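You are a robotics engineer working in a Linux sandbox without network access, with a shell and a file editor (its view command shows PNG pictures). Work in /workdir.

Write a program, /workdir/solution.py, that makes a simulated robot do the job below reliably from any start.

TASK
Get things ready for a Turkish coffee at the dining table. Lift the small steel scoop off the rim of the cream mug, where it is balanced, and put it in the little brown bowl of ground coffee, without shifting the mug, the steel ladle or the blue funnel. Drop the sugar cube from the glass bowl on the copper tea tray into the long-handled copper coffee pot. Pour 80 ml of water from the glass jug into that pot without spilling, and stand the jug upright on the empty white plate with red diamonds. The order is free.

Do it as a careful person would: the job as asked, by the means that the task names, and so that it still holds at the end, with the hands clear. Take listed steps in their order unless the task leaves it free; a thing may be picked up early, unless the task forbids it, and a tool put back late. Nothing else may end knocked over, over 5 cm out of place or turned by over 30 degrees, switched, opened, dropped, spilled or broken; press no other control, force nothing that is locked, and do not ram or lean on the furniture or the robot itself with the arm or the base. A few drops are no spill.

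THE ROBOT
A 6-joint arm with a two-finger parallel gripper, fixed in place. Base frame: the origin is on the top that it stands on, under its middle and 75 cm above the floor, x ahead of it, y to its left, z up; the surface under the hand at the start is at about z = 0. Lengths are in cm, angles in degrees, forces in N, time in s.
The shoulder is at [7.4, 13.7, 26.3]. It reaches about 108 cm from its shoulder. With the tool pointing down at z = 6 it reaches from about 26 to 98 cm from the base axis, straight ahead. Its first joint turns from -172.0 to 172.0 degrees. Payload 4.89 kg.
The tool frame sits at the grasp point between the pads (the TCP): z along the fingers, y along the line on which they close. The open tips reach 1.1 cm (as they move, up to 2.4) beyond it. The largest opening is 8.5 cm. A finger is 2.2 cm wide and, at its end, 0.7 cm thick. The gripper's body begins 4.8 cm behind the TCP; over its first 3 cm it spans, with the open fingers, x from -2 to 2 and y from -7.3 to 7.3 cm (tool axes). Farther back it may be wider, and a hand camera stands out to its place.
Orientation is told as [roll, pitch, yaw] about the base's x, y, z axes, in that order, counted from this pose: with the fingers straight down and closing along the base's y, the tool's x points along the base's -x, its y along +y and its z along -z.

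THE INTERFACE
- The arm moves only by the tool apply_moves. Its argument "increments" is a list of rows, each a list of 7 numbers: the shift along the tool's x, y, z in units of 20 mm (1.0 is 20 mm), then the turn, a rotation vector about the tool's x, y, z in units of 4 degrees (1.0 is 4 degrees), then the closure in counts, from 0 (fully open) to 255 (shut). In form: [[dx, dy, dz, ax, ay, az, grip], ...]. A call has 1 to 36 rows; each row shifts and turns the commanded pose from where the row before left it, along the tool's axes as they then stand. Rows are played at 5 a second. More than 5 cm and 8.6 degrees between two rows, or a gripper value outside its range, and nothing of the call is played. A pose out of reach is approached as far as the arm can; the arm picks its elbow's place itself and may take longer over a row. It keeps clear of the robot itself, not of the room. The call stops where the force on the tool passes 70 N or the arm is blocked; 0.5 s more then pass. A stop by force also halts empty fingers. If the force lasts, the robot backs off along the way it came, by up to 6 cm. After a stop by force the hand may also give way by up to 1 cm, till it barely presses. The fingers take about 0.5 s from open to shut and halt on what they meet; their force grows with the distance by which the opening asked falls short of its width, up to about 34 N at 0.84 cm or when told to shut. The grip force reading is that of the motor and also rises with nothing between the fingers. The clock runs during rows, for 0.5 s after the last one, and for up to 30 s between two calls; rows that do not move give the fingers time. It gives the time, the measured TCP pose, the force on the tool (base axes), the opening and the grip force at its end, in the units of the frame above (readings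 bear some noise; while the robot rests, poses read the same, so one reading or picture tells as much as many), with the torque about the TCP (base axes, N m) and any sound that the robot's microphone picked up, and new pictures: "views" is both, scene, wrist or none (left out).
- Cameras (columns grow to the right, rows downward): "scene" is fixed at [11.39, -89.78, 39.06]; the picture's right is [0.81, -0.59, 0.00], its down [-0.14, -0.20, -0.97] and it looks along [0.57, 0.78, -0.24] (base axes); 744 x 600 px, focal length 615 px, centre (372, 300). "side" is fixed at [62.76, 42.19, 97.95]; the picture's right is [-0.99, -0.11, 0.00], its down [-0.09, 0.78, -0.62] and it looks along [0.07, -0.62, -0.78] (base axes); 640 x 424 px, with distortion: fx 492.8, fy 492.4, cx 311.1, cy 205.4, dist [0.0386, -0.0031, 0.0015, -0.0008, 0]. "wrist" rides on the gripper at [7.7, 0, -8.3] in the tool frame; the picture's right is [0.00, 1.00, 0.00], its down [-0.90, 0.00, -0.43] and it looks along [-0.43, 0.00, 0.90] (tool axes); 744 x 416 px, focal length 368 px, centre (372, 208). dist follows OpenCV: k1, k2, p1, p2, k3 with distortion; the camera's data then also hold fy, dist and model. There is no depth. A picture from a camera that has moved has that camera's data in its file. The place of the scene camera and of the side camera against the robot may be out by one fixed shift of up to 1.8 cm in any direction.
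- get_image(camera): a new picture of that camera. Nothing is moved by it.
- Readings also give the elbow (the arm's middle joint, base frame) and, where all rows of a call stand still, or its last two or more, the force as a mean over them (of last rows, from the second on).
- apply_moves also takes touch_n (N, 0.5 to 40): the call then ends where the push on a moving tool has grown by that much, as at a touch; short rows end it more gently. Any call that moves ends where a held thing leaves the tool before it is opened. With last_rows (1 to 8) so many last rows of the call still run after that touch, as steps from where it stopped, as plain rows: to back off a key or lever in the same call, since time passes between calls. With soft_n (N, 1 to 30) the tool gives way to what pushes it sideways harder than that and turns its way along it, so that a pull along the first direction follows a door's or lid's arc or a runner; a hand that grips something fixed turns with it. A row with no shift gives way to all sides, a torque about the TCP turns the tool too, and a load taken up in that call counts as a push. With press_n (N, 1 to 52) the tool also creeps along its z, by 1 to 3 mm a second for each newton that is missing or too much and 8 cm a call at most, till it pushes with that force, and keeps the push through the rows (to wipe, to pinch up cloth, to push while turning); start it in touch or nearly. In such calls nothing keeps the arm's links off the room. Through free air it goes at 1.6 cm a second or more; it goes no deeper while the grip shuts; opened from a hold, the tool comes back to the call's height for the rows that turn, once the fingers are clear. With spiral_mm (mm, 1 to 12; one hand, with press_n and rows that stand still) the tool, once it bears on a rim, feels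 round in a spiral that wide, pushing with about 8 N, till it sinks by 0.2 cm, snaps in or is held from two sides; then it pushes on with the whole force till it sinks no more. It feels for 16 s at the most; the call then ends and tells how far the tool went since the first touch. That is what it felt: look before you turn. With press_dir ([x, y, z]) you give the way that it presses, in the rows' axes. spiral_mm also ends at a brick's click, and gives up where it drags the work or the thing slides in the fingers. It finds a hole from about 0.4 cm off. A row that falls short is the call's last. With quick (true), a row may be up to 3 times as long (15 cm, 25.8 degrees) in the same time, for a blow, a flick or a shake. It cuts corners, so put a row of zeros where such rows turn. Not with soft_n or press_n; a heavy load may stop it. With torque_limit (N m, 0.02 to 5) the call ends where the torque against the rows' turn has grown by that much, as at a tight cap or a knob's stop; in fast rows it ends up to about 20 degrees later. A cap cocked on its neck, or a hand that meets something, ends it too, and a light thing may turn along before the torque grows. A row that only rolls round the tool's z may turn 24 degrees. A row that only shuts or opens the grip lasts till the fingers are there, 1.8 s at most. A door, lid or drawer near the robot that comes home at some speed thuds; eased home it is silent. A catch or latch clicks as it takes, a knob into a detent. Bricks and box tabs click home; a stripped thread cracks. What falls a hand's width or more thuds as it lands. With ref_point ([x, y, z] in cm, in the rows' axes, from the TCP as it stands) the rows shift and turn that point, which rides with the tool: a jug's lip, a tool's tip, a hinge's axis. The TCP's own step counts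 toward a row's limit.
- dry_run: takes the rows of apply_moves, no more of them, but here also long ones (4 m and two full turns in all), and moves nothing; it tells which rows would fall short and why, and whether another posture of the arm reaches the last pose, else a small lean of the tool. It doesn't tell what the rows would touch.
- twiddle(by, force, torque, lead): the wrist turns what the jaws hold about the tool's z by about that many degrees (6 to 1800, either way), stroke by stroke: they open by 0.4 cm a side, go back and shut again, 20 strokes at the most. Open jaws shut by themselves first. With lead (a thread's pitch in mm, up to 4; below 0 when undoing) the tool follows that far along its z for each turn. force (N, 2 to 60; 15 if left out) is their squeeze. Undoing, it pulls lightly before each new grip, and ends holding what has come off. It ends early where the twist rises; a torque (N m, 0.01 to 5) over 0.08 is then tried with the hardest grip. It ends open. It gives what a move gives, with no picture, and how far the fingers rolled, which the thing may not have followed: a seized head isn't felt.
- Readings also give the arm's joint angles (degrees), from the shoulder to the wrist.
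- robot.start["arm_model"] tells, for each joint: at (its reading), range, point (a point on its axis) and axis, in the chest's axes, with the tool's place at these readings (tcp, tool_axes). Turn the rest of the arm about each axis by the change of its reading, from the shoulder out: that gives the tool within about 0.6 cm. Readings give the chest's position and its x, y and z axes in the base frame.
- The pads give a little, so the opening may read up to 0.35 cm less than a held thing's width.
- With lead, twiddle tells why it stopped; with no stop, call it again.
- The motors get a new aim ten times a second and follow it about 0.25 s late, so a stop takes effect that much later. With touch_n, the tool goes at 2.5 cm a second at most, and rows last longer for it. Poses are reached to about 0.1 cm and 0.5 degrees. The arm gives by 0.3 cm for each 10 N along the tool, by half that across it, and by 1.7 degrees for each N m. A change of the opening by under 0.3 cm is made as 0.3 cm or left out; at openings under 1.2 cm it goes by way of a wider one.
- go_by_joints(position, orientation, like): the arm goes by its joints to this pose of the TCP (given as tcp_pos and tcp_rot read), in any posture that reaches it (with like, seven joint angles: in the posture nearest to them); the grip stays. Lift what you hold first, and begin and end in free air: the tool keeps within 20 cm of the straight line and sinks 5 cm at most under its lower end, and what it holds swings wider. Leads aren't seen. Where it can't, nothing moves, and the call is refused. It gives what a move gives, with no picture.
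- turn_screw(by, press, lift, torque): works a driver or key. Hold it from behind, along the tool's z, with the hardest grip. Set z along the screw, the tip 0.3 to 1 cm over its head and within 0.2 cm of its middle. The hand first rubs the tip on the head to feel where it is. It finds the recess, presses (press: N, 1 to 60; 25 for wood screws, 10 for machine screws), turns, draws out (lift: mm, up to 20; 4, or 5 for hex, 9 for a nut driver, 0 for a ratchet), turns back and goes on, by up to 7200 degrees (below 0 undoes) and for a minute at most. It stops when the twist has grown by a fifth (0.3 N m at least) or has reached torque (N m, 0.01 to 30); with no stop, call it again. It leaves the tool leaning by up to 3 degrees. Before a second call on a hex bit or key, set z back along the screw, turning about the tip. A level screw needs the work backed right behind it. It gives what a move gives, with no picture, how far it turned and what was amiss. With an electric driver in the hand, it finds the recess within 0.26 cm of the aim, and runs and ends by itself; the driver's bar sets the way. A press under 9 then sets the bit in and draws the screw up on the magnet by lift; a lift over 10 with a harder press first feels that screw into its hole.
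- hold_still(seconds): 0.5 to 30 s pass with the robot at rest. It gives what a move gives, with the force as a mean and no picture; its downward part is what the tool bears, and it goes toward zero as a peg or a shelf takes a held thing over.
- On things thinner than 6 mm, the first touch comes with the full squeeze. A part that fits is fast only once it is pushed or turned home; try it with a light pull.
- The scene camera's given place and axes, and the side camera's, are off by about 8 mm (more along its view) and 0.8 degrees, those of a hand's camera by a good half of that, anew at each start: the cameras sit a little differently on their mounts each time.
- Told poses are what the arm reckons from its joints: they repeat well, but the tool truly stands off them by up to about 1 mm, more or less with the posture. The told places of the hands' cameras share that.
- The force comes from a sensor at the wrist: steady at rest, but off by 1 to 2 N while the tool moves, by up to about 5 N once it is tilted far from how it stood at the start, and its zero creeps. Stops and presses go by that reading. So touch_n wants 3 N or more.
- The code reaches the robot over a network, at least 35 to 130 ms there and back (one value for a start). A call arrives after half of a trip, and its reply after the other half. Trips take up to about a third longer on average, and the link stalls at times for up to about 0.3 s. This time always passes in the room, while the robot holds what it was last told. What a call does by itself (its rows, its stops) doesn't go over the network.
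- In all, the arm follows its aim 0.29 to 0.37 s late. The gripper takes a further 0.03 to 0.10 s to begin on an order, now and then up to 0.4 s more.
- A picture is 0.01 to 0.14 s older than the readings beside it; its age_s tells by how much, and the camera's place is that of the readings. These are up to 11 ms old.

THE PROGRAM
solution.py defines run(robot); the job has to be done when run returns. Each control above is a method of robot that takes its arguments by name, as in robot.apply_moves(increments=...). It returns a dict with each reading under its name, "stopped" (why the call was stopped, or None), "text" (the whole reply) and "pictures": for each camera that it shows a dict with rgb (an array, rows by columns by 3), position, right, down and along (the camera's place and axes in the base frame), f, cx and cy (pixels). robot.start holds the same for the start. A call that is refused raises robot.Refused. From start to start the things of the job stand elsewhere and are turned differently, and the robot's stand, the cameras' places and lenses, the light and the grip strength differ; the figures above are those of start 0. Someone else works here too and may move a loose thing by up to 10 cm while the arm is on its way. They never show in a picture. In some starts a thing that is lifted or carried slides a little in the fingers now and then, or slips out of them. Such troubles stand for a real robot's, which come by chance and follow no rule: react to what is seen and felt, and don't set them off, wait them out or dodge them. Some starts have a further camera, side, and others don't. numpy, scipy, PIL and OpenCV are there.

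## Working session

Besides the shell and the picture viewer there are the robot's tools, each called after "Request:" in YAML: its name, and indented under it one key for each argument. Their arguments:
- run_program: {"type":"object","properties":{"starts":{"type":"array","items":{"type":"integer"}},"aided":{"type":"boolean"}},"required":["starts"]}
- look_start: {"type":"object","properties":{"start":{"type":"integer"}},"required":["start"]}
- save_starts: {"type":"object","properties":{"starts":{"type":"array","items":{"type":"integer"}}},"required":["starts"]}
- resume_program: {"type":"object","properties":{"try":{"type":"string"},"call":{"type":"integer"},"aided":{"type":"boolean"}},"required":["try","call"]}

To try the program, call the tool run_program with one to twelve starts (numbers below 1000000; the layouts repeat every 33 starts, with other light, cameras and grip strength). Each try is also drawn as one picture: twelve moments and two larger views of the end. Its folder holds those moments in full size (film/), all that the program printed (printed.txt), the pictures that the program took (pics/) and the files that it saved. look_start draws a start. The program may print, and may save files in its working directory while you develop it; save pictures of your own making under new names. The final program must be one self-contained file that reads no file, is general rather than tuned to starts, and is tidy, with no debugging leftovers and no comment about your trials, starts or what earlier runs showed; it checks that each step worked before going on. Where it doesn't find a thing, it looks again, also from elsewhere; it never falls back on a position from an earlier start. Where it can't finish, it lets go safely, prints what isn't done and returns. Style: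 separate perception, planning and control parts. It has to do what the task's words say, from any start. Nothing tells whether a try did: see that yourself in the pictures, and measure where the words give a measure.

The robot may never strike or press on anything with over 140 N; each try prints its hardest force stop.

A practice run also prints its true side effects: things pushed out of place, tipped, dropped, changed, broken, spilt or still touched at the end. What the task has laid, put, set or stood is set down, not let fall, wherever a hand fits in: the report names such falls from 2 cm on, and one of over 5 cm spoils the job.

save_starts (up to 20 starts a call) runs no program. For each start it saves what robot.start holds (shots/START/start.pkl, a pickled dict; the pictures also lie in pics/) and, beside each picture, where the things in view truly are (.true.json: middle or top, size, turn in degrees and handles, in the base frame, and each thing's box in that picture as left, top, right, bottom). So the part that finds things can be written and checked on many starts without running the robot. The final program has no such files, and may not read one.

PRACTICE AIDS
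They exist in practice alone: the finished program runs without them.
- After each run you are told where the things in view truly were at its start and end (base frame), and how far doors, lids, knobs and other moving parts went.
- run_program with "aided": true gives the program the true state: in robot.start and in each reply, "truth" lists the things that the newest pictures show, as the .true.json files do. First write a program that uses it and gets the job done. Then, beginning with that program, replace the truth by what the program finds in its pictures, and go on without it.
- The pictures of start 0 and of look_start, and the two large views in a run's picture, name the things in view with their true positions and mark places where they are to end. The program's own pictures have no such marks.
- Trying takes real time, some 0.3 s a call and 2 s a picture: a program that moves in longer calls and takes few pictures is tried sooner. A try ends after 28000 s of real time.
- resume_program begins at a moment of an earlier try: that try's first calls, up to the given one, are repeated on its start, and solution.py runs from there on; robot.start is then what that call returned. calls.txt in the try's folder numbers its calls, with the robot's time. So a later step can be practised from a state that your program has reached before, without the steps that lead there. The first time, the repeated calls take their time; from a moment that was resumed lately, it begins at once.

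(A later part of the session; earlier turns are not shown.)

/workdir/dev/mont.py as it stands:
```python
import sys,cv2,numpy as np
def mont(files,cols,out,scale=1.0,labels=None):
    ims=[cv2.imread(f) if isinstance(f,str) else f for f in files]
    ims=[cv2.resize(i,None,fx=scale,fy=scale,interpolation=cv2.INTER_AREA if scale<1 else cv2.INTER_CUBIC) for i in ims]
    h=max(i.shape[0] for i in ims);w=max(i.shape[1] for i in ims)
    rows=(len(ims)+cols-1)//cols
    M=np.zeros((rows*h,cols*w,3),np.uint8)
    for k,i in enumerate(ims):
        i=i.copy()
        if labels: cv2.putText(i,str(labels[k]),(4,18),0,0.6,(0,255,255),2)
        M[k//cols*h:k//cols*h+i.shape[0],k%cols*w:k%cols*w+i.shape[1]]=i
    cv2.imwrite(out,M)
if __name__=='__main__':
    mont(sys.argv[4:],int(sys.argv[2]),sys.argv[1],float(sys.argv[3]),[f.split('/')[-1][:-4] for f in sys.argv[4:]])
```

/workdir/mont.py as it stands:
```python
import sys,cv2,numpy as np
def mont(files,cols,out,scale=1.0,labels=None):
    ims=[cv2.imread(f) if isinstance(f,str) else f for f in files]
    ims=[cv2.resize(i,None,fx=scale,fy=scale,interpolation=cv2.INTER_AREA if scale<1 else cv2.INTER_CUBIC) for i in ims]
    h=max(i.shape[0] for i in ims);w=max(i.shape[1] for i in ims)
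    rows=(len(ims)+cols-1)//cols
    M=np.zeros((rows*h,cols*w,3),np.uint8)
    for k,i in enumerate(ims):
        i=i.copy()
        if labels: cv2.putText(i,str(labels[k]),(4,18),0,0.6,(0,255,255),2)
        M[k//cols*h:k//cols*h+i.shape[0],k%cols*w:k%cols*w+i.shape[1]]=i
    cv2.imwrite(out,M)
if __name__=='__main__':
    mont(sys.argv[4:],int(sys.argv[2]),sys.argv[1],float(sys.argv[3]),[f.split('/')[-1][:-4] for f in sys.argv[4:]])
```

```bash
cd /workdir && cat dev/tmp_arm.py && cat dev/e6.py && cat dev/cal0.py
```

```text
def between(a, b, t):
    return Pose(a.p + (b.p - a.p) * t, a.R @ cv2.Rodrigues(np.radians(turn_between(a.R, b.R)) * t)[0])
def sampled(way, step=4.5, swing=8.0):
    probe = [way(t) for t in np.linspace(0, 1, 13)]
    need = max(max(np.linalg.norm(b.p - a.p) / step, np.linalg.norm(turn_between(a.R, b.R)) / swing) for a, b in zip(probe, probe[1:]))
    return [way(t) for t in eased(int(need * 12 * np.pi / 2) + 1)]
def look_poses(kin, eye, target, pixels=((0, -35), (-110, -50), (110, -50))):
    ray = unit(target - eye); out = []
    for k, (u, v) in enumerate(pixels):
        aim = tool_axes([u, v, 368], np.array([0, 1.0, 0]))
        for roll in range(0, 360, 15):
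            R = tool_axes(ray, heading(roll) + 1e-3 * UP) @ aim.T
            pose = Pose(eye, R).then(CAMERA_IN_TOOL.inverse()); q = kin.joints(pose)
            if q is not None: out.append((40 * (k > 0) + 3 * max(0, 40 - q[2]), q))
    return out
class Arm:
    def __init__(s, robot):
        s.r = robot; s.last = robot.start; s.grip = 0; s.kin = Kinematics(robot.start); s.aim = s.pose
    @property
    def pose(s): return Pose(np.array(s.last['tcp_pos']), Rotation.from_euler('xyz', s.last['tcp_rot'], degrees=True).as_matrix() @ TOOL_DOWN)
    @property
    def q(s): return s.kin.joints(s.aim, False)
    def follow(s, poses, **kw):
        for i in range(0, len(poses), 36):
            part = poses[i:i + 36]
            rows = [[*map(float, a.local(b.p) / 2), *map(float, turn_between(a.R, b.R) / 4), s.grip] for a, b in zip([s.aim] + part, part)]
            s.last = s.r.apply_moves(increments=rows, views='none', **kw); s.aim = part[-1]
            if s.last['stopped']: print('STOP', s.last['stopped']); s.aim = s.pose; break
            if np.linalg.norm(s.pose.p - s.aim.p) > 1: print('SHORT', s.aim.p, s.last['text']); raise SystemExit
    def go(s, q, **kw):
        q0 = s.q; s.follow(sampled(lambda t: s.kin.pose(q0 + (q - q0) * t), **kw))
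    def line(s, pose, step=4.5, swing=8, **kw):
        a = s.aim; s.follow(sampled(lambda t: between(a, pose, t), step, swing), **kw)
    def set_grip(s, g, n=1):
        s.grip = g; s.follow([s.aim] * n)
    def pic(s, tag='', cam='wrist'):
        print('PIC', tag, cam, s.last['t']); return s.r.get_image(camera=cam)
    def look(s, eye, target, tag='', **kw):
        c = look_poses(s.kin, np.array(eye, float), np.array(target, float), **kw)
        if not c: print('no view', tag); return
        s.go(min(c, key=lambda c: c[0] + abs(c[1] - s.q).max())[1]); return s.pic(tag)
def things(rep): return {x['name']: x for x in rep['truth']}
def run(robot):
    a = Arm(robot); T = things(robot.start); k = a.kin
    j = T['glass jug']; J = at_height(np.array(j['centre']) - 2.58 * heading(j['yaw']), 0)
    t = T['copper coffee pot']; pot = at_height(np.array(t['centre']) - 5.55 * heading(t['yaw']), 8.3)
    plate = at_height(T['meze plate']['centre'], 0)
    def levels(C, tag):
        inward = unit(at_height(k.base - C, 0)); side = np.cross(inward, UP)
        a.look(at_height(C, 36), at_height(C, 15), tag + '_top')
        for s in (1, -1): a.look(at_height(C, 34) + 8 * s * side, at_height(C, 14), tag + '_side')
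    levels(J, 'jug0')
    grip = Pose(np.array([4.35, 0, 12.8]), tool_axes([np.sin(np.radians(1)), 0, -1], np.array([1.0, 0, 0])))
    def jug(p, az): return Pose(p, turn(UP, az))
    def st(tag):
        r = a.last; t = things(robot.get_image(camera='side')).get('glass jug')
        print(tag, r['t'], r['tcp_pos'], r['tcp_rot'], r['contact_force'], round(np.hypot(*r['moment'][:2]), 2), r['gripper_width'], r['grasp_force'], [v for k, v in t.items() if k not in ('name', 'size', 'box', 'handles')])
    da = j['yaw'] + 90; G = jug(J, da).then(grip)
    a.line(a.aim.shifted(5 * UP)); a.go(k.joints(G.shifted(12 * UP))); a.set_grip(150); a.line(G, 2, touch_n=6); a.set_grip(255, 3); st('shut')
    a.line(G.shifted(12 * UP), 2); st('up'); a.pic('held')
    az = 30
    def pour(th):
        R = turn(np.cross(heading(az), UP), th) @ turn(UP, az)
        z = max(pot[2] + 2.2, 5 + 17 * np.cos(np.radians(th)) + 1, pot[2] + 2.2 + (60 - th) * 0.25)
        return Pose(at_height(pot + 1.0 * heading(az), z) - R @ [-4.7, 0, 17.1], R).then(grip)
    for th in (0, 30, 60, 70, 80): print(th, pour(th).p.round(1), k.joints(pour(th), False).round(0))
    a.go(k.joints(pour(0)), step=3, swing=6); a.follow(sampled(lambda t: pour(60 * t), 3, 5)); st('60'); a.pic('held60')
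    def watch(n):
        out = []
        for i in range(n):
            r = robot.hold_still(seconds=0.5); out.append((r['t'], r['mean force'][2]))
        print('W', a.last['t'], a.last['tcp_rot'], out[0][0], out[-1][0], ' '.join('%d' % round((f - out[0][1]) * 102) for _, f in out))
    for th, n in ((63, 5), (66, 8), (69, 25), (72, 25), (75, 25)):
        a.follow([pour(th)]); watch(2); a.pic('flow', 'scene'); watch(n); st(th)
    a.pic('held75')
    a.follow(sampled(lambda t: pour(75 * (1 - t)), 3, 5)); st('back')
    P = jug(plate + 0.7 * UP, 140).then(grip); a.line(a.aim.shifted(4 * UP), 2)
    a.go(k.joints(P.shifted(13 * UP)), step=3, swing=6); a.line(P.shifted(1.5 * UP), 2)
    for i in range(7):
        a.follow([a.aim.shifted(-0.3 * UP)]); print(a.last['tcp_pos'], a.last['contact_force'])
        if a.last['contact_force'][2] > -2: break
    st('down'); a.set_grip(150, 3); a.line(a.aim.shifted(14 * UP), 2); st('left')
    levels(plate, 'jug1')
    inward = unit(at_height(k.base - pot, 0)); a.look(at_height(pot, 26), pot, 'pot'); a.look(at_height(pot, 25) + 8 * inward, pot, 'pot')
import pickle,sys,numpy as np,cv2
from scipy.spatial.transform import Rotation as Rot
from scipy.optimize import least_squares
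class View:
    def __init__(s,pic,fix=np.zeros(6)):
        s.pic=pic; s.rgb=pic['rgb']; R=np.column_stack([pic['right'],pic['down'],pic['along']])
        u,_,vt=np.linalg.svd(R); s.R0=u@vt; s.c0=np.array(pic['position'],float); s.f=pic['f']; s.pp=np.array([pic['cx'],pic['cy']])-0.5; s.set(fix)
    def set(s,fix):
        s.c=s.c0+s.R0@fix[:3]; s.R=s.R0@Rot.from_rotvec(np.radians(fix[3:])).as_matrix()
    def proj(s,P):
        q=(np.asarray(P,float)-s.c)@s.R; return q[...,:2]/q[...,2:]*s.f+s.pp
    def ray(s,uv):
        uv=np.asarray(uv,float); return np.concatenate([(uv-s.pp)/s.f,np.ones(uv.shape[:-1]+(1,))],-1)@s.R.T
    def hit(s,uv,z=0):
        d=s.ray(uv); return s.c+d*((z-s.c[2])/d[...,2:])
    def plane(s,o,ex,ey,nx,ny):
        g=np.array(o,float)+np.arange(nx)[None,:,None]*np.array(ex)+np.arange(ny)[:,None,None]*np.array(ey)
        uv=s.proj(g).astype(np.float32); bad=((g-s.c)@s.R[:,2])<1; uv[bad]=-100
        return cv2.remap(s.rgb,uv[...,0],uv[...,1],cv2.INTER_CUBIC),uv
def matches(V,res=0.125):
    o=np.array([10,-70,0.]);nx,ny=int(110/res),int(120/res)
    G=[]
    for v in V:
        im,uv=v.plane(o,[res,0,0],[0,res,0],nx,ny)
        g=cv2.cvtColor(im,cv2.COLOR_RGB2GRAY).astype(np.float32); g=cv2.GaussianBlur(g,(0,0),1.0)-cv2.GaussianBlur(g,(0,0),6)
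        ok=(uv[...,0]>2)&(uv[...,0]<741)&(uv[...,1]>2)&(uv[...,1]<413)&((uv[...,1]<260)|(abs(uv[...,0]-372)<120))
        G.append((g,cv2.erode(ok.astype(np.uint8),np.ones((57,57)))))
    M=[];h=24;sr=16
    for i in range(len(V)):
        for j in range(i):
            both=G[i][1]&G[j][1]
            for y in range(h+sr,ny-h-sr,32):
                for x in range(h+sr,nx-h-sr,32):
                    if not both[y,x]: continue
                    t=G[i][0][y-h:y+h+1,x-h:x+h+1]
                    if t.std()<8: continue
                    c=cv2.matchTemplate(G[j][0][y-h-sr:y+h+sr+1,x-h-sr:x+h+sr+1],t,cv2.TM_CCOEFF_NORMED)
                    _,m,_,(a,b)=cv2.minMaxLoc(c)
                    if m<0.8 or min(a,b)==0 or max(a,b)==2*sr: continue
                    da=0.5*(c[b,a-1]-c[b,a+1])/(c[b,a-1]-2*m+c[b,a+1]); db=0.5*(c[b-1,a]-c[b+1,a])/(c[b-1,a]-2*m+c[b+1,a])
                    M.append((i,j,*V[i].proj(o+[x*res,y*res,0]),*V[j].proj(o+[(x+a+da-sr)*res,(y+b+db-sr)*res,0])))
    return np.array(M)
def calib(V):
    x=np.zeros(7)
    for it in range(2):
        M=matches(V)
        def f(x):
            for v in V: v.set(x[:6])
            A=np.zeros((len(M),3));B=A.copy()
            for k,v in enumerate(V):
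                m=M[:,0]==k;A[m]=v.hit(M[m,2:4],x[6]);m=M[:,1]==k;B[m]=v.hit(M[m,4:6],x[6])
            return np.r_[(A-B)[:,:2].ravel()/0.05,x/0.5]
        r=least_squares(f,x,loss='cauchy');x=r.x;e=f(x)
        print(len(M),x.round(3),np.median(abs(e))*0.05, np.sqrt(np.diag(np.linalg.inv(r.jac.T@r.jac))).round(3))
    return x
if __name__=='__main__':
    L=pickle.load(open(sys.argv[1],'rb')); V=[View(p) for p in L if p['cam']=='wrist']
    print([p['tag'] for p in L]); x=calib(V); np.save('dev/fix.npy',x)
```

View /workdir/runs/009_start0/film.png

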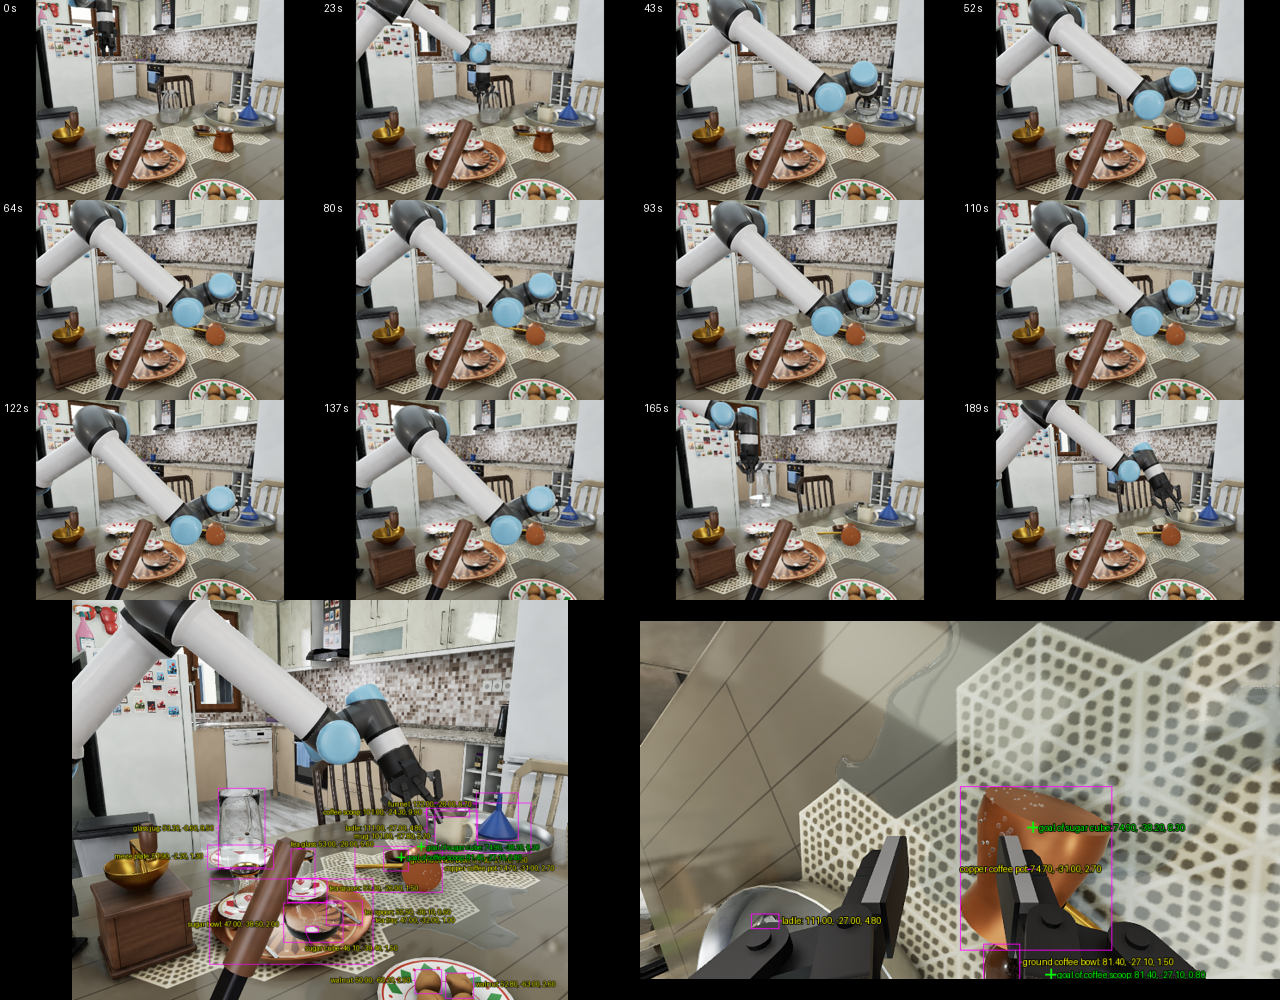

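```bash
cd /workdir && cat runs/009_start0/printed.txt | cut -c1-300; ls runs/009_start0 runs/009_start0/film; cat shots/0/pics/000_scene.true.json | head -c 5000
```

```text
PIC jug0_top wrist 4.1
PIC jug0_side wrist 5.9
PIC jug0_side wrist 8.6
shut 25.0 [76.88, -2.5, 12.77] [1.6, -0.3, 66.0] [0.1, 0.0, 0.8] 0.29 0.48 32.0 [[81.9, -1.8, 8.5], 66.0, 0, [0.0, 17.1]]
up 27.9 [76.79, -2.5, 24.73] [1.1, -0.1, 66.0] [-0.6, -0.9, -8.6] 0.33 0.48 32.2 [[81.8, -1.9, 20.5], 66.0, 1, [11.9, 29.1]]
PIC held wrist 27.9
0 [ 85.8 -38.   21.2] [-34.  63.  27.  91.  89.  26.]
30 [ 86.6 -37.5  21.5] [-41.  53.  54. 118.  61.  21.]
60 [ 85.1 -38.4  20.2] [-49.  55.  69. 143.  31.  22.]
70 [ 84.1 -38.9  18.8] [-51.  60.  70. 155.  21.  26.]
80 [ 82.9 -39.6  18.7] [-53.  67.  67. 173.  12.  40.]
60 40.0 [85.08, -38.28, 20.14] [60.8, 0.0, -59.9] [-0.7, -1.3, -7.1] 0.34 0.48 32.1 [[87.6, -39.9, 14.2], -60.0, 59, [5.3, 23.2]]
PIC held60 wrist 40.0
W 41.0 [63.9, 0.0, -59.9] 42.1 43.2 0 1
PIC flow scene 41.0
W 41.0 [63.9, 0.0, -59.9] 44.3 48.5 0 1 0 1 4
63 41.0 [84.8, -38.5, 19.77] [63.9, 0.0, -59.9] [-0.2, -0.9, -7.2] 0.42 0.48 32.6 [[87.6, -39.9, 14.0], -60.0, 62, [5.3, 22.6]]
W 50.4 [67.0, 0.0, -60.0] 51.4 52.4 0 -1
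PIC flow scene 50.4
W 50.4 [67.0, 0.0, -60.0] 53.5 60.9 0 0 2 5 4 3 6 7
66 50.4 [84.5, -38.66, 19.43] [67.0, 0.0, -60.0] [-0.3, -1.7, -7.2] 0.42 0.48 31.7 [[87.5, -39.9, 13.7], -60.0, 65, [5.3, 22.1]]
W 61.8 [69.8, -0.1, -60.0] 62.9 63.9 0 -3
PIC flow scene 61.8
W 61.8 [69.8, -0.1, -60.0] 65.1 90.1 0 2 1 3 3 8 7 6 7 11 12 11 13 12 14 17 17 14 16 16 18 17 17 17 17
69 61.8 [84.24, -38.9, 18.97] [69.8, -0.1, -60.0] [0.0, -1.9, -7.0] 0.47 0.48 32.3 [[87.5, -40.0, 13.4], -60.0, 68, [5.3, 21.5]]
W 91.1 [73.0, 0.2, -60.0] 92.2 93.2 0 9
PIC flow scene 91.1
W 91.1 [73.0, 0.2, -60.0] 94.3 119.4 0 8 14 17 23 26 29 27 30 30 31 31 33 35 35 35 34 32 32 35 35 35 35 37 35
72 91.1 [83.91, -39.04, 18.52] [73.0, 0.2, -60.0] [-0.6, -2.5, -6.9] 0.45 0.48 31.8 [[87.4, -40.0, 13.0], -60.0, 71, [5.3, 20.8]]
W 120.4 [75.9, 0.1, -60.0] 121.4 122.5 0 12
PIC flow scene 120.4
W 120.4 [75.9, 0.1, -60.0] 123.5 148.6 0 4 9 11 12 17 19 24 23 28 31 30 31 30 31 33 34 35 35 36 39 38 38 37 37
75 120.4 [83.52, -39.2, 18.12] [75.9, 0.1, -60.0] [-0.5, -2.2, -5.6] 0.55 0.48 32.3 [[87.3, -40.0, 12.8], -60.0, 74, [5.4, 20.2]]
PIC held75 wrist 120.4
back 155.3 [85.75, -37.94, 21.18] [1.4, 0.2, -60.1] [0.2, -0.4, -7.0] 0.31 0.48 31.8 [[83.3, -42.2, 16.3], -60.0, 3, [7.4, 25.2]]
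[48.49, 0.69, 14.73] [0.2, -1.1, -6.5]
[48.55, 0.62, 14.45] [-0.4, -0.5, -6.0]
[48.51, 0.62, 14.41] [-2.6, -0.9, 1.2]
down 171.4 [48.51, 0.62, 14.41] [1.0, -0.2, 50.0] [-2.6, -0.9, 1.2] 0.29 0.48 32.1 [[53.4, -0.1, 9.6], 50.0, 2, [0.8, 18.4]]
left 176.3 [48.52, 0.61, 28.12] [0.9, -0.2, 50.0] [-0.6, -0.1, -0.7] 0.09 3.47 0.1 [[53.2, -0.6, 9.5], 50.0, 0, [1.0, 18.0]]
PIC jug1_top wrist 178.1
PIC jug1_side wrist 180.0
PIC jug1_side wrist 182.8
PIC pot wrist 187.0
PIC pot wrist 189.3
runs/009_start0:
calls.txt
film
film.png
pics
printed.txt
solution.py

runs/009_start0/film:
00_0s.png
01_23s.png
02_43s.png
03_52s.png
04_64s.png
05_80s.png
06_93s.png
07_110s.png
08_122s.png
09_137s.png
10_165s.png
11_189s.png
{"time_s": 0.0, "things": [{"name": "ladle", "centre": [111.0, -27.0, 4.8], "size": [30.9, 8.2, 8.7], "yaw": 90.0, "tilt": 0, "foot_top_z": [0.4, 9.1], "handles": [[110.9, -32.6, 2.1]], "box": [532, 304, 688, 379]}, {"name": "funnel", "centre": [122.0, -26.0, 6.7], "size": [13.5, 11.5, 12.5], "yaw": 90.0, "tilt": 0, "foot_top_z": [0.4, 12.9], "box": [606, 289, 669, 360]}, {"name": "mug", "centre": [101.0, -27.8, 5.2], "size": [11.6, 7.8, 9.5], "yaw": -90.0, "tilt": 0, "foot_top_z": [0.4, 9.9], "handles": [[101.0, -33.2, 5.9]], "box": [544, 316, 608, 375]}, {"name": "coffee scoop", "centre": [101.0, -24.3, 9.9], "size": [13.0, 4.0, 1.7], "yaw": 90.0, "tilt": 9, "foot_top_z": [8.0, 11.9], "handles": [[101.0, -20.8, 9.9]], "box": [531, 312, 596, 325]}, {"name": "ground coffee bowl", "centre": [81.3, -27.4, 1.5], "size": [9.0, 8.6, 2.9], "yaw": 71.0, "tilt": 0, "foot_top_z": [0.0, 2.9], "box": [469, 375, 526, 403]}, {"name": "sugar cube", "centre": [46.1, -39.4, 1.5], "size": [1.6, 1.6, 1.1], "yaw": 4.0, "tilt": 0, "foot_top_z": [0.9, 2.0], "box": [350, 489, 369, 498]}, {"name":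 "copper coffee pot", "centre": [71.5, -43.0, 5.3], "size": [19.3, 8.2, 10.5], "yaw": 180.0, "tilt": 0, "foot_top_z": [0.0, 10.5], "handles": [[66.0, -43.0, 8.8]], "box": [484, 378, 594, 460]}, {"name": "glass jug", "centre": [81.9, -1.9, 8.5], "size": [16.2, 10.5, 17.0], "yaw": 66.0, "tilt": 0, "foot_top_z": [0.0, 17.0], "handles": [[84.8, 4.7, 10.2]], "box": [373, 270, 432, 373]}, {"name": "meze plate", "centre": [51.9, -2.2, 1.3], "size": [17.0, 17.0, 2.5], "yaw": -111.0, "tilt": 0, "foot_top_z": [0.0, 2.5], "box": [203, 365, 302, 403]}]}
```

```bash
cd /workdir && ls runs/008_start5/pics | head -50 | tr '\n' ' ' && python3 mont.py v/a.png 2 1.0 $(ls runs/008_start5/pics/*_wrist.png | sed -n '8,14p') && python3 mont.py v/b.png 2 1.0 $(ls runs/008_start5/pics/*_wrist.png | sed -n '2,7p'); cat runs/008_start5/pics/003_wrist.json
```

```text
000_scene.json 000_scene.png 000_side.json 000_side.png 000_wrist.json 000_wrist.png 003_wrist.json 003_wrist.png 005_wrist.json 005_wrist.png 008_wrist.json 008_wrist.png 010_wrist.json 010_wrist.png 013_wrist.json 013_wrist.png 015_wrist.json 015_wrist.png 018_wrist.json 018_wrist.png 020_wrist.json 020_wrist.png 023_wrist.json 023_wrist.png 025_wrist.json 025_wrist.png 027_wrist.json 027_wrist.png 030_wrist.json 030_wrist.png 032_wrist.json 032_wrist.png {"position": [52.57, -46.61, 65.98], "right": [-0.9066, -0.422, 0.0002], "down": [-0.422, 0.9066, 0.0005], "along": [-0.0004, 0.0003, -1.0], "f": 368.2, "cx": 372.0, "cy": 208.0, "age_s": 0.024}
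```

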